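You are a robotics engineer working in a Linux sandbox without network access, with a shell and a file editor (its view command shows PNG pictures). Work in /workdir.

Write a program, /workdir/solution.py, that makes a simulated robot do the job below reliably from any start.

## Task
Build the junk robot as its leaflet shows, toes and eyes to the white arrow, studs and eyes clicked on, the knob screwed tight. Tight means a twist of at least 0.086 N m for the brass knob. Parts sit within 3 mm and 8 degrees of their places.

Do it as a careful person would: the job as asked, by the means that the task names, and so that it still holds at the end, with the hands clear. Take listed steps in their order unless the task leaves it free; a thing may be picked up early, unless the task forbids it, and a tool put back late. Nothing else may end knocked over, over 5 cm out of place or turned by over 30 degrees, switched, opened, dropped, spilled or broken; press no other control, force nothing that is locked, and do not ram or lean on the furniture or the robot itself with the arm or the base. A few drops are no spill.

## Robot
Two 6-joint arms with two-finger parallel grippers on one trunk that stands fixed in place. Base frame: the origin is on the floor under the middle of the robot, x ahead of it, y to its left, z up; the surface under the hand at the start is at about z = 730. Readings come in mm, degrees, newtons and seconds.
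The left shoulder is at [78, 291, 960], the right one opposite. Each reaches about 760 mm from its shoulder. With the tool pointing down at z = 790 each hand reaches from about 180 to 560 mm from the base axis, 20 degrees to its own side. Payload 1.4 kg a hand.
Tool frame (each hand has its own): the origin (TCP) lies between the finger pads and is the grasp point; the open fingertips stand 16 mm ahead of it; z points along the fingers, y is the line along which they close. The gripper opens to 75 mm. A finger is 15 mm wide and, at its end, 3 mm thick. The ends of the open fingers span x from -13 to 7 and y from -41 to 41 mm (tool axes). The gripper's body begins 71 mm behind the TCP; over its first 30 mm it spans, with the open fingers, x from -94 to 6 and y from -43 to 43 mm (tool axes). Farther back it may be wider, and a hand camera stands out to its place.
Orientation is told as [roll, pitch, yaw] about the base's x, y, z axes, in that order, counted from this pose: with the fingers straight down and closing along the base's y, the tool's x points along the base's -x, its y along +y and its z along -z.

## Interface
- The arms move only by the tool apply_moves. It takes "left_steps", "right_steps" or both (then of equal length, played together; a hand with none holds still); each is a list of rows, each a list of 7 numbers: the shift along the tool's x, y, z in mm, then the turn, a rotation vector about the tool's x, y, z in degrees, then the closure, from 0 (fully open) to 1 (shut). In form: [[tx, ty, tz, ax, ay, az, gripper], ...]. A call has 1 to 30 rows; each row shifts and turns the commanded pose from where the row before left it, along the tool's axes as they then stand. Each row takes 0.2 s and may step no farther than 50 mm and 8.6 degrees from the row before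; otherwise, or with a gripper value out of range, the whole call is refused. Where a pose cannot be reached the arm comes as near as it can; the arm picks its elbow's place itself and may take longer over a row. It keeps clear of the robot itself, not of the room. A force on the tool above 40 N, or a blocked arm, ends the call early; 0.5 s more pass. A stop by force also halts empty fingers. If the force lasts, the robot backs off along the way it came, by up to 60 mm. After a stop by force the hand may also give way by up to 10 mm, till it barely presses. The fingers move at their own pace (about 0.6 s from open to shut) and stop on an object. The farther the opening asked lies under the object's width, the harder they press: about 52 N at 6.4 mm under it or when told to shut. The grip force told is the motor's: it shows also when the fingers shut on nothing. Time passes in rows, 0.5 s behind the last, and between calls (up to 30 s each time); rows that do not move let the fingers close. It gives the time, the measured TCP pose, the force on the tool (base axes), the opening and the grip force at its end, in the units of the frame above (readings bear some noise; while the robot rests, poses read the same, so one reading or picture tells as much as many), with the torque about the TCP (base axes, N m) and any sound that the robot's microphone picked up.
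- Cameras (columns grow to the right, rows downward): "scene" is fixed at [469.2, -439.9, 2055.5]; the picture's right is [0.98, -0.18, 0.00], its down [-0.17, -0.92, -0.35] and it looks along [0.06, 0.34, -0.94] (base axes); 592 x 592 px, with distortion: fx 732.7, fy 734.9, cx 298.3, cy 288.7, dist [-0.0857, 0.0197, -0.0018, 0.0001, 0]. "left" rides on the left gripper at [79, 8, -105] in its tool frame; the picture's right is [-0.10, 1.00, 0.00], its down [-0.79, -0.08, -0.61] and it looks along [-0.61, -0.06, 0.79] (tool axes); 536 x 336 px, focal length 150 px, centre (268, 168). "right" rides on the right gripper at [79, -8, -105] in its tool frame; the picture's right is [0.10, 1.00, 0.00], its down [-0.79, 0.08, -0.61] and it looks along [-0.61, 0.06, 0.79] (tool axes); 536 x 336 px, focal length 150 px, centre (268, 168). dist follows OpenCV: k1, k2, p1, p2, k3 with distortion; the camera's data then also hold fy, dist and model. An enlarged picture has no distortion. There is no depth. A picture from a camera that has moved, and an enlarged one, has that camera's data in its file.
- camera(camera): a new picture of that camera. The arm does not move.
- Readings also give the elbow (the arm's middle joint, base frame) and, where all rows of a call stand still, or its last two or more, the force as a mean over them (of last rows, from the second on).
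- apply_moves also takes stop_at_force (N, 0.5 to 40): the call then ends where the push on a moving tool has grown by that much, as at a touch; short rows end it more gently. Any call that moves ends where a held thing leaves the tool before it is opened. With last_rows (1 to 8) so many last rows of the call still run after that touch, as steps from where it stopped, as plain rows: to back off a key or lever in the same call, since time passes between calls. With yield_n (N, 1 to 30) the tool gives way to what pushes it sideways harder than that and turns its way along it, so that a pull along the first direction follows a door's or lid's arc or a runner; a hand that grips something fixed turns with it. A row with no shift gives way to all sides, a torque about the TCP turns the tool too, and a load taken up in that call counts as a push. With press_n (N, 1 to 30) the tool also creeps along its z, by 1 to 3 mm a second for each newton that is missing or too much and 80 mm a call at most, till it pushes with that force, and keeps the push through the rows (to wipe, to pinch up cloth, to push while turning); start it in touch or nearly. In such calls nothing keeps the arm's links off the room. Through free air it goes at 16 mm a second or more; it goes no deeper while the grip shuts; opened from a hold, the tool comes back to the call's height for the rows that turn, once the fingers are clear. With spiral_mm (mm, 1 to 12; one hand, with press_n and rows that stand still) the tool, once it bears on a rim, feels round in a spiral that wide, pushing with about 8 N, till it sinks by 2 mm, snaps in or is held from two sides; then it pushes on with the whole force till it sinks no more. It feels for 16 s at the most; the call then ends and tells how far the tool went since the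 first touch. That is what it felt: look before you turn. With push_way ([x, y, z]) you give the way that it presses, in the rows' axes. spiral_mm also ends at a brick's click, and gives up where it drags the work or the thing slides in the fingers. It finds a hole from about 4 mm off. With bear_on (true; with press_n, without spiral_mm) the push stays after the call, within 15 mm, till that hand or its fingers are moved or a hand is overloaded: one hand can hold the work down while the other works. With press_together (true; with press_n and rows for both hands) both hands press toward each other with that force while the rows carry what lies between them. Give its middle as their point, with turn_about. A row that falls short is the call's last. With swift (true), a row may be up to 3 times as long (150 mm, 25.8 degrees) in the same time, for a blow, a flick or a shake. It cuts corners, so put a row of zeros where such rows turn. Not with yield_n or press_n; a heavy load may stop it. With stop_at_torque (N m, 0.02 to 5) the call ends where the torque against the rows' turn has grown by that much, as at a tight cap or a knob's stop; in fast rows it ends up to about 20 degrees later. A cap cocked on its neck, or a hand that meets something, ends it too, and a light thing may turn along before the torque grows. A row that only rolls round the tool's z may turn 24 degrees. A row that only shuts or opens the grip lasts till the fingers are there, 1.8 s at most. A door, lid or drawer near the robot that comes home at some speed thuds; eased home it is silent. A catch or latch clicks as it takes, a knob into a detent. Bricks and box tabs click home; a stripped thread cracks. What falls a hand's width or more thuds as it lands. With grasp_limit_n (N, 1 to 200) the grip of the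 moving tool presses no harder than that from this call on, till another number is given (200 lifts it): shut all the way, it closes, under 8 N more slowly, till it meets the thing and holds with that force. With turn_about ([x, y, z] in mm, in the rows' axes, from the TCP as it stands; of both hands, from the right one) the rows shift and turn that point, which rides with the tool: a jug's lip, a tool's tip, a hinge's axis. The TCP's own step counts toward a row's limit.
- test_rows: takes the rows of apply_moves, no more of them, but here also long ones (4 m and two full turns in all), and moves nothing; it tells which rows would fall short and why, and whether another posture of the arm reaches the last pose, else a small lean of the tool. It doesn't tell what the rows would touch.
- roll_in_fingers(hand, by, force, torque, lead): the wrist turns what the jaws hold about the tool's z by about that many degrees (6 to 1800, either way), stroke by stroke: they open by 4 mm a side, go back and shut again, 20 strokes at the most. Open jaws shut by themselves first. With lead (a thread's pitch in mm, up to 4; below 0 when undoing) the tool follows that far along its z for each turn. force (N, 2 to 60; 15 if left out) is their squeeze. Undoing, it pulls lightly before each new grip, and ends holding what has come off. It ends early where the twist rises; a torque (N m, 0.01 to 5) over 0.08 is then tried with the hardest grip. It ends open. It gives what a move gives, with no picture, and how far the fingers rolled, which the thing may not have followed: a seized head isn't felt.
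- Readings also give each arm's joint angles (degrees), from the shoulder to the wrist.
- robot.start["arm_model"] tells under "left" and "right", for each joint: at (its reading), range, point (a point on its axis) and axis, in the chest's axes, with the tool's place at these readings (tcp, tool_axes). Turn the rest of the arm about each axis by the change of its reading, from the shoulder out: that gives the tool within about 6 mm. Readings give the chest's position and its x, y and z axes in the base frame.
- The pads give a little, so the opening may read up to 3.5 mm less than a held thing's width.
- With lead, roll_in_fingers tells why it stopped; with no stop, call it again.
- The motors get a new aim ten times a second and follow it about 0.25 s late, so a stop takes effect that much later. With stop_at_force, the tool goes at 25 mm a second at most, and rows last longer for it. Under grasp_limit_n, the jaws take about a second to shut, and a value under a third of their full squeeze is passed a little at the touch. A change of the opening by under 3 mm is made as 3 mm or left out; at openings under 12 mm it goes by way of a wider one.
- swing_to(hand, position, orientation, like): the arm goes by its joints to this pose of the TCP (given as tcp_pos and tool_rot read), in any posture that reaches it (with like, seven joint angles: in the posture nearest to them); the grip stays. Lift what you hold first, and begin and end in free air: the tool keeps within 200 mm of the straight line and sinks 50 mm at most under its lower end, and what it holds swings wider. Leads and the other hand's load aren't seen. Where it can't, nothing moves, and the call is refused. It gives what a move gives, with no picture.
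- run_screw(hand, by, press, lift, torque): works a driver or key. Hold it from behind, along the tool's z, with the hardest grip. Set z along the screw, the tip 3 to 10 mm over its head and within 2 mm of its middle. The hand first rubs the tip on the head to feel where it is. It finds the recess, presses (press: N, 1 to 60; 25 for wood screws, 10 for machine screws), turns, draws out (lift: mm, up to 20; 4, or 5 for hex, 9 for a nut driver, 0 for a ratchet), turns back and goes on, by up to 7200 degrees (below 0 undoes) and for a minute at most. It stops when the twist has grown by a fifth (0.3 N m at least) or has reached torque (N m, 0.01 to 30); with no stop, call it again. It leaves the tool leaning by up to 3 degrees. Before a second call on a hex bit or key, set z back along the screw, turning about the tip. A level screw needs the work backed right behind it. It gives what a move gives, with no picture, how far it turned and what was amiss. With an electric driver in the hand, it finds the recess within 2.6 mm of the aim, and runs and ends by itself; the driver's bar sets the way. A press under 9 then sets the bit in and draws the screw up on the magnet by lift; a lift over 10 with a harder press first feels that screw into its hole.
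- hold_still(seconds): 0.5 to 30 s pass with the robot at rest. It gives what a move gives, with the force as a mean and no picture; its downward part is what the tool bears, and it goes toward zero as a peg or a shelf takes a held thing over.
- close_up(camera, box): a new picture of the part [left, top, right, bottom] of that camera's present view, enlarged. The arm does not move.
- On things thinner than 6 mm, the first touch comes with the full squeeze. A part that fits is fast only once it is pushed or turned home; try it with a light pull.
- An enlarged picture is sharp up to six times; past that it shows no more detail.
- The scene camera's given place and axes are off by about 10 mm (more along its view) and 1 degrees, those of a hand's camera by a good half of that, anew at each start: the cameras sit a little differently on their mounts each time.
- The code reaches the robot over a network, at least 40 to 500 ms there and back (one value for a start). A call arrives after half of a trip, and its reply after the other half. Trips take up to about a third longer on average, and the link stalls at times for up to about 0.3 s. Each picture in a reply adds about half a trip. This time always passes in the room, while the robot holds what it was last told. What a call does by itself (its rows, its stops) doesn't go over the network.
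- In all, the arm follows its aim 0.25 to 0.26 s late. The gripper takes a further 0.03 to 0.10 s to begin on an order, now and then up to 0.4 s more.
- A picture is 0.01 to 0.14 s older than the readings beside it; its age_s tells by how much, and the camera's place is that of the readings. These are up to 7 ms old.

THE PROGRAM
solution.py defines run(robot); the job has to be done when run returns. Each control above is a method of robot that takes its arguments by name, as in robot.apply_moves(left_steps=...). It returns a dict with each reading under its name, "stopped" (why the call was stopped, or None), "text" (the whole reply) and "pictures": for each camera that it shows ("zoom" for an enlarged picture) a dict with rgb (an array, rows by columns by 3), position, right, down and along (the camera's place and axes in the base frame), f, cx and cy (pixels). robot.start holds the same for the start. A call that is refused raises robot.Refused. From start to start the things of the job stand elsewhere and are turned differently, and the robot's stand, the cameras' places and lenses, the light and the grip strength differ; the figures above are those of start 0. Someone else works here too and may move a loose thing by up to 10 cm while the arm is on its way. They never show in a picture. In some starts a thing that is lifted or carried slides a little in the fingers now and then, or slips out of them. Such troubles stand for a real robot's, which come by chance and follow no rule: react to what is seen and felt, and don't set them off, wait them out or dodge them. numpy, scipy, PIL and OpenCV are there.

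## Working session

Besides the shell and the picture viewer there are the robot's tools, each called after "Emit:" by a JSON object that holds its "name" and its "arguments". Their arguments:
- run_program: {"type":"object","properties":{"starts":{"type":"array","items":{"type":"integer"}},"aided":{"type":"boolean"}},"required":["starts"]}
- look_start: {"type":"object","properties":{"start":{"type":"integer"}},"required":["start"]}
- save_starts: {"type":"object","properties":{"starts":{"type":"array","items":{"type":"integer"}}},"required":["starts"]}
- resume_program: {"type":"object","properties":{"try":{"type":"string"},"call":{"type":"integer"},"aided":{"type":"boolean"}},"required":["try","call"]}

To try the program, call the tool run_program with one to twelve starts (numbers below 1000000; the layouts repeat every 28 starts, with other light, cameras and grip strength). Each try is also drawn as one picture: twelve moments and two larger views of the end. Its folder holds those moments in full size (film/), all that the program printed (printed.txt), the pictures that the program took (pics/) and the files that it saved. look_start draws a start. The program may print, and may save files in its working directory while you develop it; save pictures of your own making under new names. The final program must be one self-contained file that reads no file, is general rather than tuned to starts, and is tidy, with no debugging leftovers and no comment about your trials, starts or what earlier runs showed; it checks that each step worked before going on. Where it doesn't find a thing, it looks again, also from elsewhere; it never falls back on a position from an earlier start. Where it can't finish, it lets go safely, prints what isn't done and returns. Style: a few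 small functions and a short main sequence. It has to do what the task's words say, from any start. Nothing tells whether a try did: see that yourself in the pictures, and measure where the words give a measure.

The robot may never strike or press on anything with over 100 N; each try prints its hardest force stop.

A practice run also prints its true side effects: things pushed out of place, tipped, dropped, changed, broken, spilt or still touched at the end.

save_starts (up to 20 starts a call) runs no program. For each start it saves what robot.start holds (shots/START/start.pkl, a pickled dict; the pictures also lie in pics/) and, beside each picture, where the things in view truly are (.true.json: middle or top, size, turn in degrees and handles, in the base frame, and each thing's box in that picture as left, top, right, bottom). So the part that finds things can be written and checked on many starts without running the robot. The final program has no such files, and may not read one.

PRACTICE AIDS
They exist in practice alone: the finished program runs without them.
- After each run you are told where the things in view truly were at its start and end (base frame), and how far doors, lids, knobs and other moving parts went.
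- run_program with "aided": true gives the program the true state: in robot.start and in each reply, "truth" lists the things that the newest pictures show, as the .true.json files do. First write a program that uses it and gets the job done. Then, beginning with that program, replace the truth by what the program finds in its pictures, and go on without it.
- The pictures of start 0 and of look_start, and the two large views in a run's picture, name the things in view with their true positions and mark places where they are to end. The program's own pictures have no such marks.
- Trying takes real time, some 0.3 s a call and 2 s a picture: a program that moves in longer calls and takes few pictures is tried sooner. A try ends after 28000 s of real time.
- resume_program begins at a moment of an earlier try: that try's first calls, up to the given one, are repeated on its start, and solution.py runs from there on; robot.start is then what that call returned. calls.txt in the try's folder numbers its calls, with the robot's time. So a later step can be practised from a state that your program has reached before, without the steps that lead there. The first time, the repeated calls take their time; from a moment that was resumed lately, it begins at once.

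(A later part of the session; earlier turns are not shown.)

Emit:
{"name": "run_program", "arguments": {"starts": [147,150,151,153,159,163,164,165,166,167]}}

```text
start 147: the program ran to its end; ended at 2986 s after 1465 calls; force stops 0; side effects: none; picture: runs/034_start147/film.png
truly, at the start (base frame, mm): iron stand middle [439.0, 117.0, 791.0], turned -45.0 degrees; copper shoe middle [313.0, -51.0, 744.0], turned -100.0 degrees; red cotton reel middle [302.0, 105.0, 758.0], turned 166.0 degrees; china bead middle [304.0, 25.0, 749.0], turned -3.0 degrees; copper shoe middle [508.0, 204.0, 748.0], turned 138.0 degrees; red cotton reel middle [515.0, -55.0, 758.0], turned 93.0 degrees; china bead middle [366.0, 181.0, 749.0], turned -134.0 degrees; tea tin middle [364.0, 294.0, 824.0], turned -45.0 degrees; spring arm middle [521.0, 24.0, 748.0], turned 140.0 degrees; spring arm middle [617.0, -65.0, 743.0], turned -28.0 degrees; red cog middle [300.0, 179.0, 748.0], turned -48.0 degrees; collar cog middle [335.0, 64.0, 748.0], turned 15.0 degrees; spice tin middle [572.0, 93.0, 760.0], turned -45.0 degrees; bell dome middle [281.0, 259.0, 753.0], turned -45.0 degrees; blue bead middle [339.0, 151.0, 749.0], turned -114.0 degrees; shoulder stud middle [462.0, 242.0, 748.0], turned 126.0 degrees
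truly, at the end (base frame, mm): iron stand middle [439.0, 121.0, 791.0], turned -47.0 degrees; copper shoe middle [418.0, 127.0, 764.0], turned -47.0 degrees; red cotton reel middle [426.0, 134.0, 786.0], turned 174.0 degrees; china bead middle [426.0, 135.0, 809.0], turned 10.0 degrees; copper shoe middle [445.0, 99.0, 764.0], turned -46.0 degrees; red cotton reel middle [452.0, 106.0, 786.0], turned 118.0 degrees; china bead middle [452.0, 106.0, 809.0], turned 178.0 degrees; tea tin middle [434.0, 116.0, 898.0], turned -49.0 degrees; spring arm middle [411.0, 153.0, 831.0], turned -139.0 degrees; spring arm middle [468.0, 88.0, 831.0], turned 41.0 degrees; red cog middle [418.0, 101.0, 857.0], turned -49.0 degrees; collar cog middle [439.0, 120.0, 892.0], turned 30.0 degrees; spice tin middle [437.0, 118.0, 916.0], turned -49.0 degrees; bell dome middle [439.0, 120.0, 945.0], turned -20.0 degrees; blue bead middle [439.0, 120.0, 963.0], turned -135.0 degrees; shoulder stud middle [420.0, 142.0, 892.0], turned -121.0 degrees

done 27 cpu 316 real 5351 MB 211

start 150: the program ran to its end; ended at 3851 s after 1983 calls; force stops 0; side effects: none; picture: runs/034_start150/film.png
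truly, at the start (base frame, mm): iron stand middle [456.0, 103.0, 791.0], turned -45.0 degrees; copper shoe middle [373.0, 44.0, 748.0], turned 22.0 degrees; red cotton reel middle [309.0, 138.0, 758.0], turned 15.0 degrees; china bead middle [527.0, 176.0, 749.0], turned 5.0 degrees; copper shoe middle [240.0, 23.0, 745.0], turned 125.0 degrees; red cotton reel middle [516.0, 33.0, 758.0], turned -35.0 degrees; china bead middle [591.0, -110.0, 749.0], turned -29.0 degrees; tea tin middle [382.0, 280.0, 824.0], turned -45.0 degrees; spring arm middle [633.0, 27.0, 748.0], turned -45.0 degrees; spring arm middle [667.0, -45.0, 744.0], turned 22.0 degrees; red cog middle [341.0, -58.0, 748.0], turned 152.0 degrees; collar cog middle [474.0, 238.0, 748.0], turned -48.0 degrees; spice tin middle [589.0, 77.0, 760.0], turned -45.0 degrees; bell dome middle [299.0, 245.0, 753.0], turned -45.0 degrees; blue bead middle [423.0, -52.0, 749.0], turned -84.0 degrees; shoulder stud middle [238.0, 86.0, 748.0], turned -53.0 degrees
truly, at the end (base frame, mm): iron stand middle [455.0, 103.0, 791.0], turned -55.0 degrees; copper shoe middle [434.0, 112.0, 764.0], turned -55.0 degrees; red cotton reel middle [444.0, 119.0, 786.0], turned 0.0 degrees; china bead middle [443.0, 119.0, 809.0], turned -23.0 degrees; copper shoe middle [457.0, 81.0, 764.0], turned -54.0 degrees; red cotton reel middle [466.0, 87.0, 786.0], turned -45.0 degrees; china bead middle [466.0, 87.0, 809.0], turned -9.0 degrees; tea tin middle [449.0, 99.0, 898.0], turned -56.0 degrees; spring arm middle [479.0, 67.0, 831.0], turned 34.0 degrees; spring arm middle [431.0, 139.0, 831.0], turned -146.0 degrees; red cog middle [431.0, 87.0, 857.0], turned 124.0 degrees; spice tin middle [451.0, 101.0, 916.0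], turned -59.0 degrees; bell dome middle [455.0, 102.0, 945.0], turned -43.0 degrees; blue bead middle [455.0, 102.0, 963.0], turned -85.0 degrees; shoulder stud middle [439.0, 127.0, 892.0], turned 70.0 degrees; shoulder stud middle [471.0, 78.0, 892.0], turned 147.0 degrees
#241 left arm falls short; #877 right arm would pass its limits; #1267 no eye is in sight; #1322 no eye is in sight; #1378 no eye is in sight; #1432 no eye is in sight; #1486 no eye is in sight; #1539 no eye is in sight; #1594 no eye is in sight; #1647 no eye is in sight; #1647 GAVE UP eye
done 26 cpu 620 real 6501 MB 274

start 151: the program ran to its end; ended at 2685 s after 1545 calls; force stops 0; side effects: none; picture: runs/034_start151/film.png
truly, at the start (base frame, mm): iron stand middle [423.0, 135.0, 791.0], turned -44.0 degrees; copper shoe middle [240.0, 19.0, 742.0], turned 43.0 degrees; red cotton reel middle [284.0, 95.0, 758.0], turned -124.0 degrees; china bead middle [315.0, -24.0, 749.0], turned -62.0 degrees; copper shoe middle [552.0, -73.0, 748.0], turned 147.0 degrees; red cotton reel middle [494.0, 9.0, 758.0], turned -102.0 degrees; china bead middle [512.0, -129.0, 749.0], turned 15.0 degrees; tea tin middle [359.0, 290.0, 824.0], turned 131.0 degrees; spring arm middle [600.0, 62.0, 748.0], turned -44.0 degrees; spring arm middle [614.0, -18.0, 748.0], turned -60.0 degrees; red cog middle [429.0, -4.0, 748.0], turned -47.0 degrees; collar cog middle [508.0, 213.0, 748.0], turned -155.0 degrees; spice tin middle [556.0, 112.0, 760.0], turned -44.0 degrees; bell dome middle [263.0, 275.0, 753.0], turned -44.0 degrees; blue bead middle [206.0, 190.0, 749.0], turned 73.0 degrees; shoulder stud middle [228.0, 92.0, 748.0], turned -126.0 degrees
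truly, at the end (base frame, mm): iron stand middle [428.0, 132.0, 791.0], turned -41.0 degrees; copper shoe middle [435.0, 112.0, 764.0], turned -40.0 degrees; red cotton reel middle [413.0, 145.0, 786.0], turned -101.0 degrees; china bead middle [413.0, 145.0, 809.0], turned -20.0 degrees; copper shoe middle [406.0, 136.0, 764.0], turned -40.0 degrees; red cotton reel middle [442.0, 120.0, 786.0], turned -95.0 degrees; china bead middle [443.0, 120.0, 809.0], turned 45.0 degrees; tea tin middle [423.0, 127.0, 898.0], turned -42.0 degrees; spring arm middle [459.0, 103.0, 831.0], turned 48.0 degrees; spring arm middle [396.0, 161.0, 831.0], turned -132.0 degrees; red cog middle [409.0, 111.0, 857.0], turned -42.0 degrees; collar cog middle [428.0, 132.0, 892.0], turned -160.0 degrees; spice tin middle [426.0, 130.0, 916.0], turned -41.0 degrees; bell dome middle [428.0, 132.0, 945.0], turned -14.0 degrees; blue bead middle [428.0, 132.0, 963.0], turned -135.0 degrees; shoulder stud middle [406.0, 152.0, 892.0], turned 28.0 degrees
#237 left arm falls short; #263 left arm falls short
done 27 cpu 312 real 4572 MB 261

start 153: the program ran to its end; ended at 2768 s after 1608 calls; force stops 0; side effects: none; picture: runs/034_start153/film.png
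truly, at the start (base frame, mm): iron stand middle [443.0, 182.0, 791.0], turned -46.0 degrees; copper shoe middle [334.0, 97.0, 748.0], turned -171.0 degrees; red cotton reel middle [320.0, 162.0, 758.0], turned 149.0 degrees; china bead middle [400.0, 58.0, 749.0], turned -100.0 degrees; copper shoe middle [364.0, -32.0, 746.0], turned 155.0 degrees; red cotton reel middle [259.0, 95.0, 758.0], turned 63.0 degrees; china bead middle [509.0, -101.0, 749.0], turned -106.0 degrees; tea tin middle [373.0, 361.0, 824.0], turned -46.0 degrees; spring arm middle [623.0, 180.0, 748.0], turned -131.0 degrees; spring arm middle [634.0, 74.0, 748.0], turned 14.0 degrees; red cog middle [334.0, 280.0, 748.0], turned -18.0 degrees; collar cog middle [548.0, 239.0, 748.0], turned 133.0 degrees; spice tin middle [576.0, 154.0, 760.0], turned -46.0 degrees; bell dome middle [289.0, 328.0, 753.0], turned -46.0 degrees; blue bead middle [220.0, 262.0, 749.0], turned -177.0 degrees; shoulder stud middle [277.0, 230.0, 748.0], turned 20.0 degrees
truly, at the end (base frame, mm): iron stand middle [447.0, 162.0, 791.0], turned 43.0 degrees; copper shoe middle [440.0, 141.0, 764.0], turned 41.0 degrees; red cotton reel middle [433.0, 149.0, 786.0], turned -125.0 degrees; china bead middle [433.0, 148.0, 809.0], turned 2.0 degrees; copper shoe middle [468.0, 167.0, 764.0], turned 43.0 degrees; red cotton reel middle [461.0, 175.0, 786.0], turned -166.0 degrees; china bead middle [461.0, 175.0, 809.0], turned 10.0 degrees; tea tin middle [451.0, 156.0, 898.0], turned 42.0 degrees; spring arm middle [479.0, 190.0, 831.0], turned 132.0 degrees; spring arm middle [414.0, 133.0, 831.0], turned -48.0 degrees; red cog middle [465.0, 141.0, 857.0], turned 42.0 degrees; collar cog middle [446.0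, 162.0, 892.0], turned 137.0 degrees; spice tin middle [448.0, 159.0, 916.0], turned 40.0 degrees; bell dome middle [446.0, 162.0, 945.0], turned -125.0 degrees; blue bead middle [446.0, 162.0, 963.0], turned -104.0 degrees; shoulder stud middle [425.0, 142.0, 892.0], turned -104.0 degrees
#807 left arm has met something; #1580 spring arm is not between fingers
done 27 cpu 333 real 4832 MB 280

start 159: the program ran to its end; ended at 2496 s after 1599 calls; force stops 0; side effects: none; picture: runs/034_start159/film.png
truly, at the start (base frame, mm): iron stand middle [442.0, 114.0, 791.0], turned -149.0 degrees; copper shoe middle [248.0, 39.0, 748.0], turned -9.0 degrees; red cotton reel middle [504.0, -57.0, 758.0], turned 18.0 degrees; china bead middle [298.0, 74.0, 749.0], turned -131.0 degrees; copper shoe middle [342.0, -81.0, 744.0], turned -42.0 degrees; red cotton reel middle [440.0, -160.0, 758.0], turned -65.0 degrees; china bead middle [404.0, -122.0, 749.0], turned -142.0 degrees; tea tin middle [339.0, 332.0, 824.0], turned 156.0 degrees; spring arm middle [615.0, 7.0, 748.0], turned 161.0 degrees; spring arm middle [539.0, -130.0, 748.0], turned 17.0 degrees; red cog middle [499.0, 229.0, 748.0], turned 159.0 degrees; collar cog middle [326.0, 163.0, 748.0], turned -33.0 degrees; spice tin middle [589.0, 77.0, 760.0], turned -45.0 degrees; bell dome middle [299.0, 245.0, 753.0], turned -45.0 degrees; blue bead middle [214.0, 252.0, 737.0], turned 60.0 degrees; shoulder stud middle [443.0, -81.0, 748.0], turned -54.0 degrees
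truly, at the end (base frame, mm): iron stand middle [447.0, 112.0, 791.0], turned -54.0 degrees; copper shoe middle [449.0, 90.0, 764.0], turned -53.0 degrees; china bead middle [436.0, 128.0, 809.0], turned -8.0 degrees; copper shoe middle [427.0, 121.0, 764.0], turned -54.0 degrees; red cotton reel middle [458.0, 97.0, 786.0], turned 51.0 degrees; china bead middle [458.0, 97.0, 809.0], turned -19.0 degrees; tea tin middle [441.0, 108.0, 898.0], turned -54.0 degrees; spring arm middle [473.0, 78.0, 831.0], turned 36.0 degrees; spring arm middle [422.0, 147.0, 831.0], turned -144.0 degrees; red cog middle [424.0, 96.0, 857.0], turned -54.0 degrees; collar cog middle [447.0, 112.0, 892.0], turned -40.0 degrees; spice tin middle [444.0, 110.0, 916.0], turned -53.0 degrees; bell dome middle [447.0, 112.0, 945.0], turned -36.0 degrees; blue bead middle [447.0, 113.0, 963.0], turned 3.0 degrees; shoulder stud middle [430.0, 136.0, 892.0], turned 12.0 degrees; shoulder stud middle [464.0, 89.0, 892.0], turned 114.0 degrees
e as expected; #996 stopped in row 6 (left hand): held thing left to; #1393 brass knob does not lie as expected; #1419 brass knob does not lie as expected; #1446 brass knob does not lie as expected; #1472 brass knob does not lie as expected; #1501 brass knob does not lie as expected; #1529 brass knob does not lie as expected; #1556 brass knob does not lie as expected; #1586 brass knob cannot be seated as it is held; #1586 GAVE UP brass knob; #1593 stopped in row 8 (right hand): held thing left t
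done 19 cpu 362 real 3359 MB 250

start 163: the program ran to its end; ended at 3980 s after 2191 calls; force stops 0; side effects: none; picture: runs/034_start163/film.png
truly, at the start (base frame, mm): iron stand middle [517.0, 134.0, 791.0], turned -125.0 degrees; copper shoe middle [550.0, -3.0, 748.0], turned -54.0 degrees; red cotton reel middle [351.0, 81.0, 758.0], turned 127.0 degrees; china bead middle [470.0, -170.0, 749.0], turned 116.0 degrees; copper shoe middle [549.0, -122.0, 748.0], turned -173.0 degrees; red cotton reel middle [365.0, -66.0, 758.0], turned -21.0 degrees; china bead middle [390.0, 33.0, 749.0], turned -136.0 degrees; tea tin middle [417.0, 245.0, 824.0], turned -45.0 degrees; spring arm middle [668.0, -8.0, 748.0], turned -45.0 degrees; spring arm middle [680.0, -107.0, 744.0], turned -106.0 degrees; red cog middle [492.0, -58.0, 748.0], turned -31.0 degrees; collar cog middle [447.0, -105.0, 748.0], turned 152.0 degrees; spice tin middle [625.0, 42.0, 760.0], turned -45.0 degrees; bell dome middle [334.0, 210.0, 753.0], turned -45.0 degrees; blue bead middle [333.0, -28.0, 749.0], turned -75.0 degrees; shoulder stud middle [318.0, 123.0, 748.0], turned -75.0 degrees
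truly, at the end (base frame, mm): iron stand middle [528.0, 132.0, 791.0], turned -111.0 degrees; copper shoe middle [511.0, 118.0, 764.0], turned -111.0 degrees; red cotton reel middle [535.0, 150.0, 786.0], turned 126.0 degrees; china bead middle [522.0, 114.0, 809.0], turned 144.0 degrees; copper shoe middle [525.0, 154.0, 764.0], turned -112.0 degrees; red cotton reel middle [521.0, 114.0, 786.0], turned 19.0 degrees; china bead middle [535.0, 150.0, 809.0], turned -110.0 degrees; tea tin middle [522.0, 135.0, 898.0], turned -113.0 degrees; spring arm middle [360.0, 189.0, 748.0], turned 105.0 degrees; spring arm middle [511.0, 93.0, 831.0], turned -23.0 degrees; red cog middle [502.0, 144.0, 857.0], turned 67.0 degrees; collar cog middle [529.0, 132.0, 892.0], turned -177.0 degrees; spice tin middle [525.0, 133.0, 916.0], turned -114.0 degrees; bell dome middle [528.0, 132.0, 945.0], turned -10.0 degrees; blue bead middle [529.0, 132.0, 963.0], turned -73.0 degrees; shoulder stud middle [540.0, 159.0, 892.0], turned 66.0 degrees
1278 spring arm is out of reach; #1290 spring arm is out of reach; #1302 spring arm is out of reach; #1314 spring arm is out of reach; #1314 GAVE UP spring arm; #1362 iron stand does not lie as expected; #2104 spring arm is out of reach; #2117 spring arm is out of reach; #2129 spring arm is out of reach; #2141 spring arm is out of reach; #2153 spring arm is out of reach; #2165 spring arm is out of reach; #2177 spring arm is out of reach; #2189 spring arm is out of reach; #2189 GAVE UP spring arm
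done 24 cpu 761 real 6356 MB 266

start 164: the program ran to its end; ended at 4456 s after 2143 calls; force stops 1, the hardest at 40 N; side effects: none; picture: runs/034_start164/film.png
truly, at the start (base frame, mm): iron stand middle [421.0, 209.0, 791.0], turned -45.0 degrees; copper shoe middle [249.0, 187.0, 748.0], turned -35.0 degrees; red cotton reel middle [518.0, -17.0, 758.0], turned -130.0 degrees; china bead middle [276.0, 247.0, 749.0], turned -85.0 degrees; copper shoe middle [580.0, 30.0, 748.0], turned 170.0 degrees; red cotton reel middle [380.0, 105.0, 758.0], turned 165.0 degrees; china bead middle [334.0, 59.0, 749.0], turned -80.0 degrees; tea tin middle [346.0, 386.0, 824.0], turned -45.0 degrees; spring arm middle [518.0, 115.0, 748.0], turned -134.0 degrees; spring arm middle [633.0, 98.0, 748.0], turned -45.0 degrees; red cog middle [532.0, 252.0, 748.0], turned -31.0 degrees; collar cog middle [456.0, 320.0, 748.0], turned -141.0 degrees; spice tin middle [554.0, 183.0, 760.0], turned -45.0 degrees; bell dome middle [264.0, 351.0, 753.0], turned -45.0 degrees; blue bead middle [250.0, 110.0, 749.0], turned 125.0 degrees; shoulder stud middle [318.0, 165.0, 748.0], turned -107.0 degrees
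truly, at the end (base frame, mm): iron stand middle [422.0, 207.0, 791.0], turned 51.0 degrees; copper shoe middle [418.0, 185.0, 764.0], turned 48.0 degrees; red cotton reel middle [434.0, 222.0, 786.0], turned -31.0 degrees; china bead middle [434.0, 222.0, 809.0], turned 9.0 degrees; copper shoe middle [443.0, 215.0, 764.0], turned 51.0 degrees; red cotton reel middle [410.0, 192.0, 786.0], turned -95.0 degrees; china bead middle [410.0, 192.0, 809.0], turned 31.0 degrees; tea tin middle [427.0, 203.0, 898.0], turned 49.0 degrees; spring arm middle [451.0, 240.0, 831.0], turned 139.0 degrees; spring arm middle [394.0, 175.0, 831.0], turned -41.0 degrees; red cog middle [443.0, 188.0, 857.0], turned 49.0 degrees; collar cog middle [422.0, 208.0, 892.0], turned -153.0 degrees; spice tin middle [425.0, 205.0, 916.0], turned 44.0 degrees; bell dome middle [422.0, 207.0, 945.0], turned -129.0 degrees; blue bead middle [422.0, 208.0, 963.0], turned -175.0 degrees; shoulder stud middle [441.0, 229.0, 892.0], turned -86.0 degrees
#543 no tea tin is in sight; #590 no tea tin is in sight; #896 spring arm does not lie as expected; #988 spring arm does not lie as expected; #1314 eye does not show on its peg; #1396 eye does not show on its peg; #1473 eye does not show on its peg; #1546 eye does not show on its peg; #1623 eye does not show on its peg; #1672 left arm falls short; #1699 GAVE UP eye; #1730 stopped in row 4 (left hand): force on tool pass
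done 26 cpu 566 real 6581 MB 218

start 165: the program ran to its end; ended at 1205 s after 662 calls; force stops 0; side effects: none; picture: runs/034_start165/film.png
truly, at the start (base frame, mm): iron stand middle [445.0, 128.0, 791.0], turned 49.0 degrees; copper shoe middle [285.0, 60.0, 748.0], turned -122.0 degrees; red cotton reel middle [341.0, -121.0, 743.0], turned 129.0 degrees; china bead middle [335.0, 106.0, 749.0], turned 119.0 degrees; copper shoe middle [394.0, 8.0, 748.0], turned 71.0 degrees; red cotton reel middle [434.0, -38.0, 758.0], turned 109.0 degrees; china bead middle [554.0, -24.0, 749.0], turned 31.0 degrees; tea tin middle [382.0, 280.0, 824.0], turned -45.0 degrees; spring arm middle [633.0, 27.0, 748.0], turned -45.0 degrees; spring arm middle [621.0, -36.0, 748.0], turned 127.0 degrees; red cog middle [517.0, 211.0, 748.0], turned -68.0 degrees; collar cog middle [583.0, 150.0, 748.0], turned 134.0 degrees; spice tin middle [589.0, 77.0, 760.0], turned -45.0 degrees; bell dome middle [299.0, 245.0, 753.0], turned -45.0 degrees; blue bead middle [476.0, -69.0, 749.0], turned -6.0 degrees; shoulder stud middle [233.0, 45.0, 748.0], turned 150.0 degrees
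truly, at the end (base frame, mm): iron stand middle [464.0, 136.0, 791.0], turned 51.0 degrees; copper shoe middle [286.0, 60.0, 748.0], turned -122.0 degrees; red cotton reel middle [341.0, -121.0, 743.0], turned 129.0 degrees; china bead middle [335.0, 106.0, 749.0], turned 119.0 degrees; copper shoe middle [463.0, 120.0, 764.0], turned 82.0 degrees; red cotton reel middle [434.0, -38.0, 758.0], turned 109.0 degrees; china bead middle [555.0, -24.0, 749.0], turned 31.0 degrees; tea tin middle [382.0, 280.0, 824.0], turned -45.0 degrees; spring arm middle [633.0, 27.0, 748.0], turned -45.0 degrees; spring arm middle [621.0, -36.0, 748.0], turned 127.0 degrees; red cog middle [517.0, 211.0, 748.0], turned -68.0 degrees; collar cog middle [583.0, 150.0, 748.0], turned 134.0 degrees; spice tin middle [590.0, 77.0, 760.0], turned -45.0 degrees; bell dome middle [299.0, 245.0, 753.0], turned -45.0 degrees; blue bead middle [476.0, -69.0, 749.0], turned -6.0 degrees; shoulder stud middle [233.0, 45.0, 748.0], turned 150.0 degrees
#292 copper shoe is not home; #390 copper shoe is not home; #492 copper shoe is not home; #608 copper shoe is not home; #657 GAVE UP copper shoe
done 0 cpu 137 real 1416 MB 257

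start 166: the program ran to its end; ended at 2784 s after 1667 calls; force stops 0; side effects: none; picture: runs/034_start166/film.png
truly, at the start (base frame, mm): iron stand middle [503.0, 125.0, 791.0], turned -46.0 degrees; copper shoe middle [293.0, 79.0, 748.0], turned 104.0 degrees; red cotton reel middle [415.0, 8.0, 758.0], turned 116.0 degrees; china bead middle [315.0, 174.0, 749.0], turned 13.0 degrees; copper shoe middle [318.0, 17.0, 744.0], turned 69.0 degrees; red cotton reel middle [382.0, -77.0, 743.0], turned 135.0 degrees; china bead middle [504.0, -22.0, 749.0], turned 175.0 degrees; tea tin middle [433.0, 304.0, 824.0], turned -46.0 degrees; spring arm middle [651.0, -90.0, 743.0], turned 89.0 degrees; spring arm middle [711.0, 9.0, 748.0], turned -46.0 degrees; red cog middle [422.0, 202.0, 748.0], turned -149.0 degrees; collar cog middle [580.0, 190.0, 748.0], turned 48.0 degrees; spice tin middle [635.0, 96.0, 760.0], turned -46.0 degrees; bell dome middle [349.0, 272.0, 753.0], turned -46.0 degrees; blue bead middle [458.0, 23.0, 749.0], turned 120.0 degrees; shoulder stud middle [293.0, 206.0, 748.0], turned -79.0 degrees
truly, at the end (base frame, mm): iron stand middle [506.0, 127.0, 791.0], turned -40.0 degrees; copper shoe middle [485.0, 131.0, 764.0], turned -39.0 degrees; red cotton reel middle [491.0, 140.0, 786.0], turned 139.0 degrees; china bead middle [491.0, 140.0, 809.0], turned 35.0 degrees; copper shoe middle [514.0, 107.0, 764.0], turned -39.0 degrees; red cotton reel middle [521.0, 115.0, 786.0], turned -78.0 degrees; china bead middle [521.0, 115.0, 809.0], turned -176.0 degrees; tea tin middle [501.0, 122.0, 898.0], turned -42.0 degrees; spring arm middle [538.0, 99.0, 831.0], turned 48.0 degrees; spring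 arm middle [474.0, 156.0, 831.0], turned -132.0 degrees; red cog middle [487.0, 107.0, 857.0], turned 138.0 degrees; collar cog middle [506.0, 128.0, 892.0], turned 82.0 degrees; spice tin middle [503.0, 125.0, 916.0], turned -43.0 degrees; bell dome middle [506.0, 128.0, 945.0], turned -56.0 degrees; blue bead middle [506.0, 128.0, 963.0], turned 124.0 degrees; shoulder stud middle [484.0, 147.0, 892.0], turned -43.0 degrees
#152 stopped in row 7 (left hand): held thing left to; #242 copper shoe does not lie as expected; #554 stopped in row 8 (left hand): held thing left to; #785 stopped in row 6 (right hand): held thing left t; #1600 spring arm is not between fingers; #1632 spring arm does not lie as expected
done 27 cpu 341 real 4806 MB 283

start 167: the program ran to its end; ended at 4026 s after 1872 calls; force stops 0; side effects: none; picture: runs/034_start167/film.png
truly, at the start (base frame, mm): iron stand middle [456.0, 103.0, 791.0], turned -45.0 degrees; copper shoe middle [350.0, 23.0, 748.0], turned -78.0 degrees; red cotton reel middle [265.0, 203.0, 758.0], turned 8.0 degrees; china bead middle [373.0, 139.0, 749.0], turned 136.0 degrees; copper shoe middle [474.0, -197.0, 748.0], turned -130.0 degrees; red cotton reel middle [284.0, 74.0, 758.0], turned 87.0 degrees; china bead middle [392.0, -133.0, 740.0], turned -143.0 degrees; tea tin middle [382.0, 280.0, 824.0], turned -45.0 degrees; spring arm middle [614.0, -88.0, 746.0], turned -92.0 degrees; spring arm middle [701.0, -12.0, 744.0], turned -92.0 degrees; red cog middle [242.0, 45.0, 748.0], turned 125.0 degrees; collar cog middle [390.0, 181.0, 748.0], turned -137.0 degrees; spice tin middle [589.0, 77.0, 760.0], turned -45.0 degrees; bell dome middle [299.0, 245.0, 753.0], turned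 -45.0 degrees; blue bead middle [226.0, 240.0, 739.0], turned 164.0 degrees; shoulder stud middle [289.0, -66.0, 738.0], turned 133.0 degrees
truly, at the end (base frame, mm): iron stand middle [457.0, 103.0, 791.0], turned -41.0 degrees; copper shoe middle [436.0, 108.0, 764.0], turned -42.0 degrees; red cotton reel middle [443.0, 116.0, 786.0], turned 42.0 degrees; china bead middle [443.0, 116.0, 809.0], turned -179.0 degrees; copper shoe middle [465.0, 82.0, 764.0], turned -41.0 degrees; red cotton reel middle [472.0, 91.0, 786.0], turned 119.0 degrees; china bead middle [472.0, 91.0, 809.0], turned -88.0 degrees; tea tin middle [452.0, 99.0, 898.0], turned -43.0 degrees; spring arm middle [489.0, 74.0, 831.0], turned 47.0 degrees; spring arm middle [426.0, 133.0, 831.0], turned -133.0 degrees; red cog middle [438.0, 83.0, 857.0], turned 137.0 degrees; collar cog middle [457.0, 104.0, 892.0], turned -164.0 degrees; spice tin middle [455.0, 101.0, 916.0], turned -45.0 degrees; bell dome middle [457.0, 104.0, 945.0], turned -75.0 degrees; blue bead middle [457.0, 104.0, 963.0], turned 76.0 degrees; shoulder stud middle [478.0, 84.0, 892.0], turned -162.0 degrees
#202 stopped in row 8 (left hand): held thing left to; #646 tea tin lies other way round; #661 tea tin lies other way round; #801 tea tin does not lie as expected; #1114 no free way for right arm; #1840 spring arm does not lie as expected
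done 27 cpu 414 real 6016 MB 225
```

```bash
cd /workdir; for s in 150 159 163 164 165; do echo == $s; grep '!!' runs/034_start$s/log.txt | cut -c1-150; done
```

```text
== 150
#241 !! Trying again: the left arm falls short
#877 !! Trying again: the right arm would pass its limits
#1267 !! Trying again: no eye is in sight
#1322 !! Trying again: no eye is in sight
#1378 !! Trying again: no eye is in sight
#1432 !! Trying again: no eye is in sight
#1486 !! Trying again: no eye is in sight
#1539 !! Trying again: no eye is in sight
#1594 !! Trying again: no eye is in sight
#1647 !! Trying again: no eye is in sight
#1647 !! GAVE UP eye
== 159
#792 !! Trying again: the iron stand does not lie as expected
#895 !! Trying again: the spring arm does not lie as expected
#996 !! Trying again: stopped in row 6 (left hand): the held thing left the tool; the commanded pose is now the measured one
#1393 !! Trying again: the brass knob does not lie as expected
#1419 !! Trying again: the brass knob does not lie as expected
#1446 !! Trying again: the brass knob does not lie as expected
#1472 !! Trying again: the brass knob does not lie as expected
#1501 !! Trying again: the brass knob does not lie as expected
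#1529 !! Trying again: the brass knob does not lie as expected
#1556 !! Trying again: the brass knob does not lie as expected
#1586 !! Trying again: the brass knob cannot be seated as it is held
#1586 !! GAVE UP brass knob
#1593 !! Trying again: stopped in row 8 (right hand): the held thing left the tool; the commanded pose is now the measured one
== 163
#212 !! Trying again: the copper shoe cannot be seated as it is held
#317 !! Trying again: stopped in row 12 (right hand): the held thing left the tool; the commanded pose is now the measured one
#727 !! Trying again: the shoulder stud does not lie as expected
#1088 !! Trying again: no way to take the spring arm
#1224 !! Trying again: the spring arm is out of reach
#1252 !! Trying again: the spring arm is out of reach
#1266 !! Trying again: the spring arm is out of reach
#1278 !! Trying again: the spring arm is out of reach
#1290 !! Trying again: the spring arm is out of reach
#1302 !! Trying again: the spring arm is out of reach
#1314 !! Trying again: the spring arm is out of reach
#1314 !! GAVE UP spring arm
#1362 !! Trying again: the iron stand does not lie as expected
#2104 !! Trying again: the spring arm is out of reach
#2117 !! Trying again: the spring arm is out of reach
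#2129 !! Trying again: the spring arm is out of reach
#2141 !! Trying again: the spring arm is out of reach
#2153 !! Trying again: the spring arm is out of reach
#2165 !! Trying again: the spring arm is out of reach
#2177 !! Trying again: the spring arm is out of reach
#2189 !! Trying again: the spring arm is out of reach
#2189 !! GAVE UP spring arm
== 164
#543 !! Trying again: no tea tin is in sight
#590 !! Trying again: no tea tin is in sight
#896 !! Trying again: the spring arm does not lie as expected
#988 !! Trying again: the spring arm does not lie as expected
#1314 !! Trying again: the eye does not show on its peg
#1396 !! Trying again: the eye does not show on its peg
#1473 !! Trying again: the eye does not show on its peg
#1546 !! Trying again: the eye does not show on its peg
#1623 !! Trying again: the eye does not show on its peg
#1672 !! Trying again: the left arm falls short
#1699 !! GAVE UP eye
#1730 !! Trying again: stopped in row 4 (left hand): the force on the tool passed its limit at 40 N (the readings are from after the stop); the comman
== 165
#292 !! Trying again: the copper shoe is not home
#390 !! Trying again: the copper shoe is not home
#492 !! Trying again: the copper shoe is not home
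#608 !! Trying again: the copper shoe is not home
#657 !! GAVE UP copper shoe
```

View /workdir/runs/034_start147/film.png

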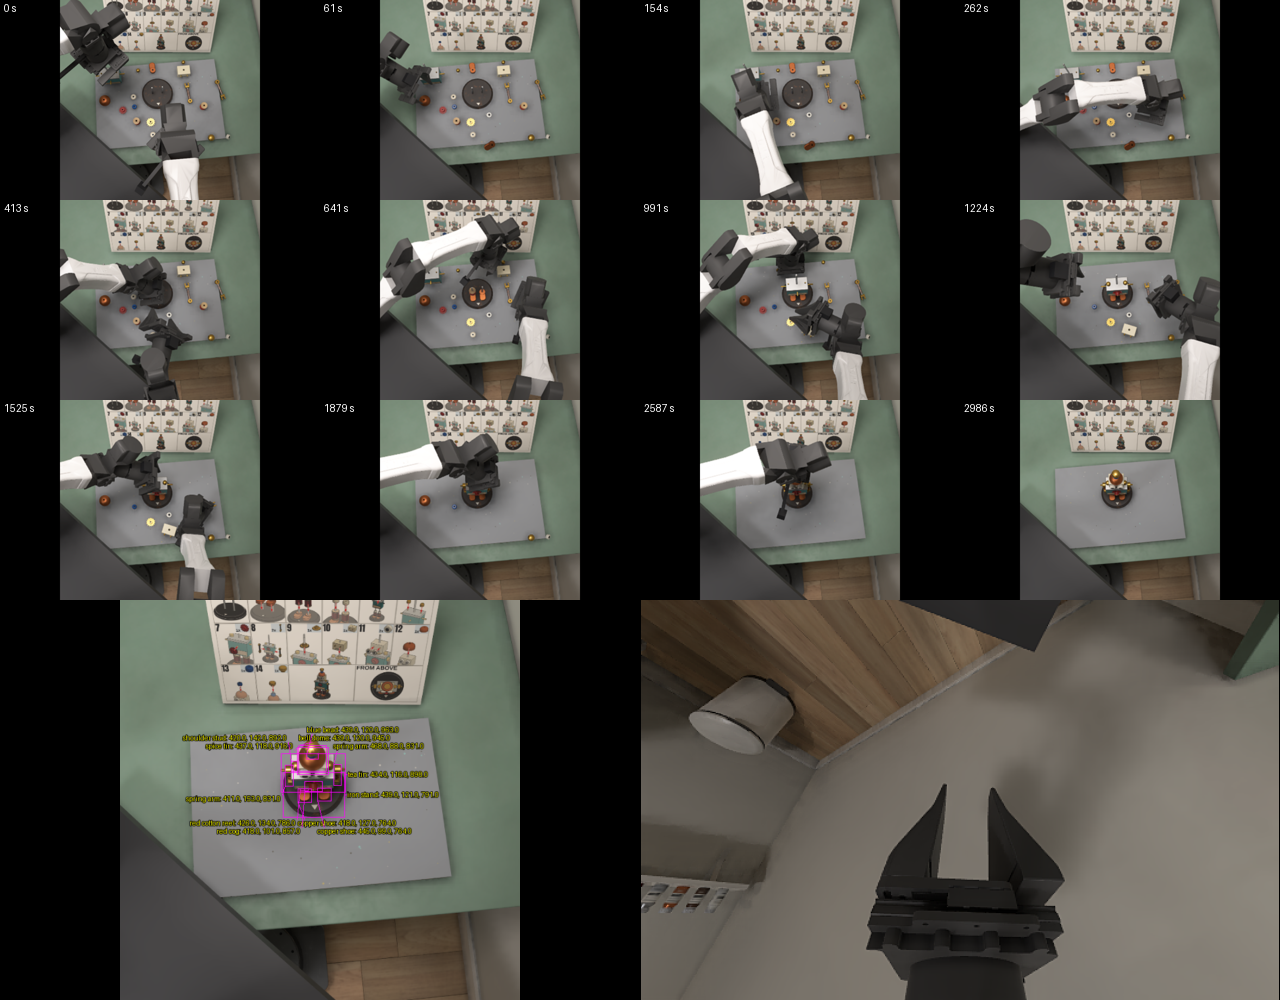

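```bash
cd /workdir/dev; cat lg.sh; bash lg.sh 034_start165 0 300 130 | grep -v found | head -120
```

```text
#!/bin/bash
# lg.sh RUN a b : log lines between calls a and b
awk -v a=$2 -v b=$3 '/^#/{n=substr($1,2)+0} n>=a && n<=b' /workdir/runs/$1/log.txt | sed -E 's/ +/ /g; s/\[ /[/g; s/ \]/]/g' | cut -c1-${4:-170}
#0 board [2528, 1281]
#25 board [0.73]
#25 marks [27.23 -24.8]
#25 marks [26.65 -7. -2.1 -0.87]
#25 marks [25.71 -4.2]
#25 marks [23.37 -18.31]
#25 marks [15. -10.]
#25 marks [15. -10.]
#25 marks [28.54 -23.54]
#51 [-20.4 -19.67 0.23] [0.68 -0.44 -0.11 -2.82 2.17 -0.81 0. 0.38 0.38 2.73 -1.08 0.] [0.95 -0.03 -1.09] [-0.01 -0.18 -0.01]
#79 [7.39 -10.13 -0.88] [1.67 0.19 -0.3 1.17 -3.08 -6.94 0. -0.21 1.99 0.28 1.51 0.] [1.51 -0.19 -0.86] [0.01 -0.1 -0.1]
#100 tried 8 [('shoe', 0.65, 0), ('shoe', 0.65, 0), ('shoe', 0.6, 177), ('shoe', 0.33, 166), ('shoe', 0.33, 166), ('shoe', 0.32, 6
#100 examined copper shoe 0.65 [390.57 -4.43 748.25] [-0.11 -0.04 0.1]
#100 marks [13.53 -13.37]
#106 tried 34 [('reel', 0.5, 89), ('reel', 0.5, 90), ('reel', 0.49, 89), ('reel', 0.49, 89), ('reel', 0.49, 90), ('reel', 0.49, 89
#106 examined red reel 0.5 [340.2 -134.62 742.86] [0.16 0.13 -0.09]
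#112 tried 7 [('stud', 0.66, 0), ('stud', 0.66, 0), ('stud', 0.66, 0), ('stud', 0.36, 179), ('stud', 0.35, 179), ('stud', 0.35, 17
#112 examined shoulder stud 0.66 [328.37 -57.91 748.14] [-0.15 -0.07 0.09]
#118 tried 5 [('stud', 0.67, 0), ('stud', 0.67, 0), ('stud', 0.66, 0), ('stud', 0.41, 179), ('stud', 0.4, 178), ('stud', 0.32, 87)
#118 examined shoulder stud 0.67 [229.86 30.32 748.39] [-0.13 -0. 0.34]
#124 tried 29 [(' cog', 0.53, 0), (' cog', 0.53, 0), (' cog', 0.53, 0), (' cog', 0.52, 0), (' cog', 0.52, 0), (' cog', 0.52, 0)]
#124 examined red cog 0.53 [511.34 201.77 747.93] [0.13 0.04 -0.17]
#131 tried 1 [(' arm', 0.7, 0), (' arm', 0.7, 0), (' arm', 0.35, 121), (' arm', 0.24, 89), (' arm', 0.23, 2), (' arm', 0.18, 75)]
#131 examined spring arm 0.7 [630.13 19.49 749.21] [0.38 1.21 -1.58]
#137 tried 3 [(' arm', 0.69, 1), (' arm', 0.33, 0), (' arm', 0.24, 159), (' arm', 0.09, 12), (' arm', 0.06, 14), (' arm', 0.03, 14
#137 examined spring arm 0.69 [618.87 -44.75 749.05] [-0.07 0.33 -0.11]
#143 tried 28 [(' cog', 0.54, 0), (' cog', 0.54, 0), (' cog', 0.54, 0), (' cog', 0.54, 0), (' cog', 0.53, 0), (' cog', 0.53, 0)]
#143 examined collar cog 0.54 [577.64 141.55 749.11] [-0.5 0.52 -2.03]
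#149 tried 18 [('eye', 0.59, 0), ('eye', 0.59, 0), ('eye', 0.59, 0), ('eye', 0.58, 0), ('eye', 0.58, 0), ('eye', 0.57, 0)]
#149 examined eye 0.59 [488.51 -11.85 747.58] [-0.04 0.12 0.13]
#149 marks [42.7 -37.78]
#156 tried 49 [('knob', 0.34, 179), ('knob', 0.34, 179), ('knob', 0.34, 179), ('knob', 0.34, 179), ('knob', 0.33, 179), ('knob', 0
#156 examined brass knob 0.34 [587.89 -196.56 742.2] [-0.1 -0.28 1.15]
#156 == ckpt clock 292 cpu 57 real 358
#156 ==== seat 0 copper shoe
#158 plan 0.87
#158 take copper shoe left lean 45.0 [390.57 -4.43 748.15]
#163 sees 0.55 0.74 [0.79 -0.36 0. 0. 0. 0.29]
#163 marks [5. 0.]
#165 sees 0.56 0.75 [-0.18 -0.06 0. 0. 0. -0.04]
#165 marks [5 0]
#167 trim 1 [-0.49 -0.25 -0.24]
#168 gap 23.2 24.0 [-0.6 1.3 0.3]
#170 hold 0.49 [-1.77 -0.29 0.82 -0.24 -0.19 -1.31]
#170 mounting 0.48 0
#174 hold 0.46 [-0.1 0.04 0.21 -0.58 0.17 -0.47]
#178 work 0.52 [-0.41 0.6 10.31] [-0.25 0.92 0.] [-0.3 0.4 -1.8]
#183 trim 5 [0.55 -0.21 2.26]
#185 work 0.53 [1.97 -1.84 7.37] [-0.03 0.32 0.] [-1.2 0.4 -1.4]
#187 trim 2 [-0.41 0.16 -1.26]
#189 work 0.52 [-0.13 -2.51 7.58] [-0.43 0.54 -0.] [-0.6 0.6 -0.9]
#190 trim 1 [-0.45 0.12 -0.73]
#192 work 0.52 [0.85 -2.42 7.73] [-0.29 0.38 -0.] [-1. 0.5 -1.3]
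#192 trim 0 [-0.48 0.11 -0.83]
#195 work 0.51 [-0.06 0.48 -6.04] [0.02 1.7 0.] [-0.7 0.4 -0.5]
#198 work 0.47 [-0.13 -0.15 -26.12] [0.96 -0.27 0.] [0.6 -0.4 -0.1]
#201 work 0.45 [-0.25 -0.1 -80.26] [0.15 -1.33 -0.] [0.2 0.3 -0.9]
#201 trim 0 [0.32 0.05 -2.27]
#209 seat 0.5 [-0.08 -0.2 -0.47] [0.38 -0.29 9.32]
#214 sees 0.48 0.66 [-0.04 -0.12 -0.48 0.02 -0. 0.95]
#216 sees 0.48 0.7 [-0.01 -0.05 -0.06 0. -0.01 -0.43]
#222 trim 5 [-0.16 -0.47 0.31]
#223 gap 22.9 24.0 [-0.9 1.1 0.3]
#224 trim 0 [-0.29 0.02 0.16]
#231 seat 0.41 [-0.32 -0.17 -0.49] [0.12 -0.02 17.37]
#236 sees 0.44 0.64 [-0.03 -0.13 -0.57 0.02 -0. -0.22]
#238 sees 0.46 0.76 [-0.02 -0.11 -0.01 0.01 -0. -0.22]
#240 trim 1 [-0.88 0.16 -0.13]
#241 gap 22.9 24.0 [-0.6 -0.2 0.1]
#243 trim 1 [-0.29 -0.8 0.22]
#250 seat 0.49 [0.16 -0.19 -0.5] [0.3 -0.23 14.55]
#255 sees 0.49 0.65 [-0. -0.02 -0.5 0.01 0.01 1.07]
#257 sees 0.5 0.71 [0. -0.02 -0.04 0.01 0. -0.28]
#263 trim 5 [-1.18 0.04 -0.02]
#264 gap 22.9 24.0 [0.2 -0.1 0.5]
#265 trim 0 [-0.04 0.28 0.42]
#272 seat 0.51 [0.24 -0.1 -0.4] [0.46 -0.23 15.88]
#277 sees 0.49 0.62 [0.01 0.03 -0.52 0.01 0.01 1.16]
#279 sees 0.49 0.72 [0.01 0.01 -0.01 0. -0.01 -0.17]
#287 trim 7 [-0.37 0.87 -0.43]
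#288 gap 22.9 24.0 [0.7 0.1 -0.7]
#290 trim 1 [-0.03 0.24 0.45]
#292 !! Trying again: the copper shoe is not home
```

```bash
cd /workdir/dev; ls ../runs/034_start165/ov | sed -n 1,200p | tr '\n' ' ' | cut -c1-1500; cat mont.py; python3 mont.py /tmp/a.png 2 0.7 ../runs/034_start165/ov/{0195,0201,0209,0231,0250,0272}_*.jpg
```

```text
0096_hand.jpg 0099_hand.jpg 0100_exam.jpg 0102_hand.jpg 0105_hand.jpg 0106_exam.jpg 0108_hand.jpg 0111_hand.jpg 0112_exam.jpg 0114_hand.jpg 0117_hand.jpg 0118_exam.jpg 0120_hand.jpg 0123_hand.jpg 0124_exam.jpg 0127_hand.jpg 0130_hand.jpg 0131_exam.jpg 0133_hand.jpg 0136_hand.jpg 0137_exam.jpg 0139_hand.jpg 0142_hand.jpg 0143_exam.jpg 0145_hand.jpg 0148_hand.jpg 0149_exam.jpg 0152_hand.jpg 0155_hand.jpg 0156_exam.jpg 0162_hand.jpg 0163_see.jpg 0165_see.jpg 0170_hold.jpg 0174_hold.jpg 0175_hand.jpg 0176_hand.jpg 0178_work.jpg 0185_work.jpg 0189_work.jpg 0192_work.jpg 0195_work.jpg 0198_work.jpg 0201_work.jpg 0205_hand.jpg 0208_hand.jpg 0209_seat.jpg 0213_hand.jpg 0214_see.jpg 0216_see.jpg 0227_hand.jpg 0230_hand.jpg 0231_seat.jpg 0235_hand.jpg 0236_see.jpg 0238_see.jpg 0246_hand.jpg 0249_hand.jpg 0250_seat.jpg 0254_hand.jpg 0255_see.jpg 0257_see.jpg 0268_hand.jpg 0271_hand.jpg 0272_seat.jpg 0276_hand.jpg 0277_see.jpg 0279_see.jpg 0310_hand.jpg 0313_hand.jpg 0314_seat.jpg 0318_hand.jpg 0319_see.jpg 0321_see.jpg 0331_hand.jpg 0335_hand.jpg 0336_seat.jpg 0341_hand.jpg 0342_see.jpg 0344_see.jpg 0354_hand.jpg 0357_hand.jpg 0358_seat.jpg 0362_hand.jpg 0363_see.jpg 0365_see.jpg 0373_hand.jpg 0376_hand.jpg 0377_seat.jpg 0381_hand.jpg 0382_see.jpg 0384_see.jpg 0408_hand.jpg 0411_hand.jpg 0412_seat.jpg 0416_hand.jpg 0417_see.jpg 0419_see.jpg 0427_hand.jpg 0430_hand.jpg 0431_seat.jpg 0438_hand.jpg 0439_see.jpg 0441_see.jpg 0448_hand.jpg 0451_hand.jpg 0452_seat.jpg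 0459_hand.jpg 0460_see.j
import sys
from PIL import Image
def mont(files,out,cols=3,scale=1.0):
    ims=[Image.open(f).convert('RGB') if isinstance(f,str) else Image.fromarray(f) for f in files]
    if scale!=1: ims=[i.resize((int(i.width*scale),int(i.height*scale)),Image.LANCZOS) for i in ims]
    w=max(i.width for i in ims);h=max(i.height for i in ims)
    rows=(len(ims)+cols-1)//cols
    M=Image.new('RGB',(w*cols,h*rows))
    for k,i in enumerate(ims): M.paste(i,((k%cols)*w,(k//cols)*h))
    M.save(out)
if __name__=='__main__':
    mont(sys.argv[4:],sys.argv[1],int(sys.argv[2]),float(sys.argv[3]))
```

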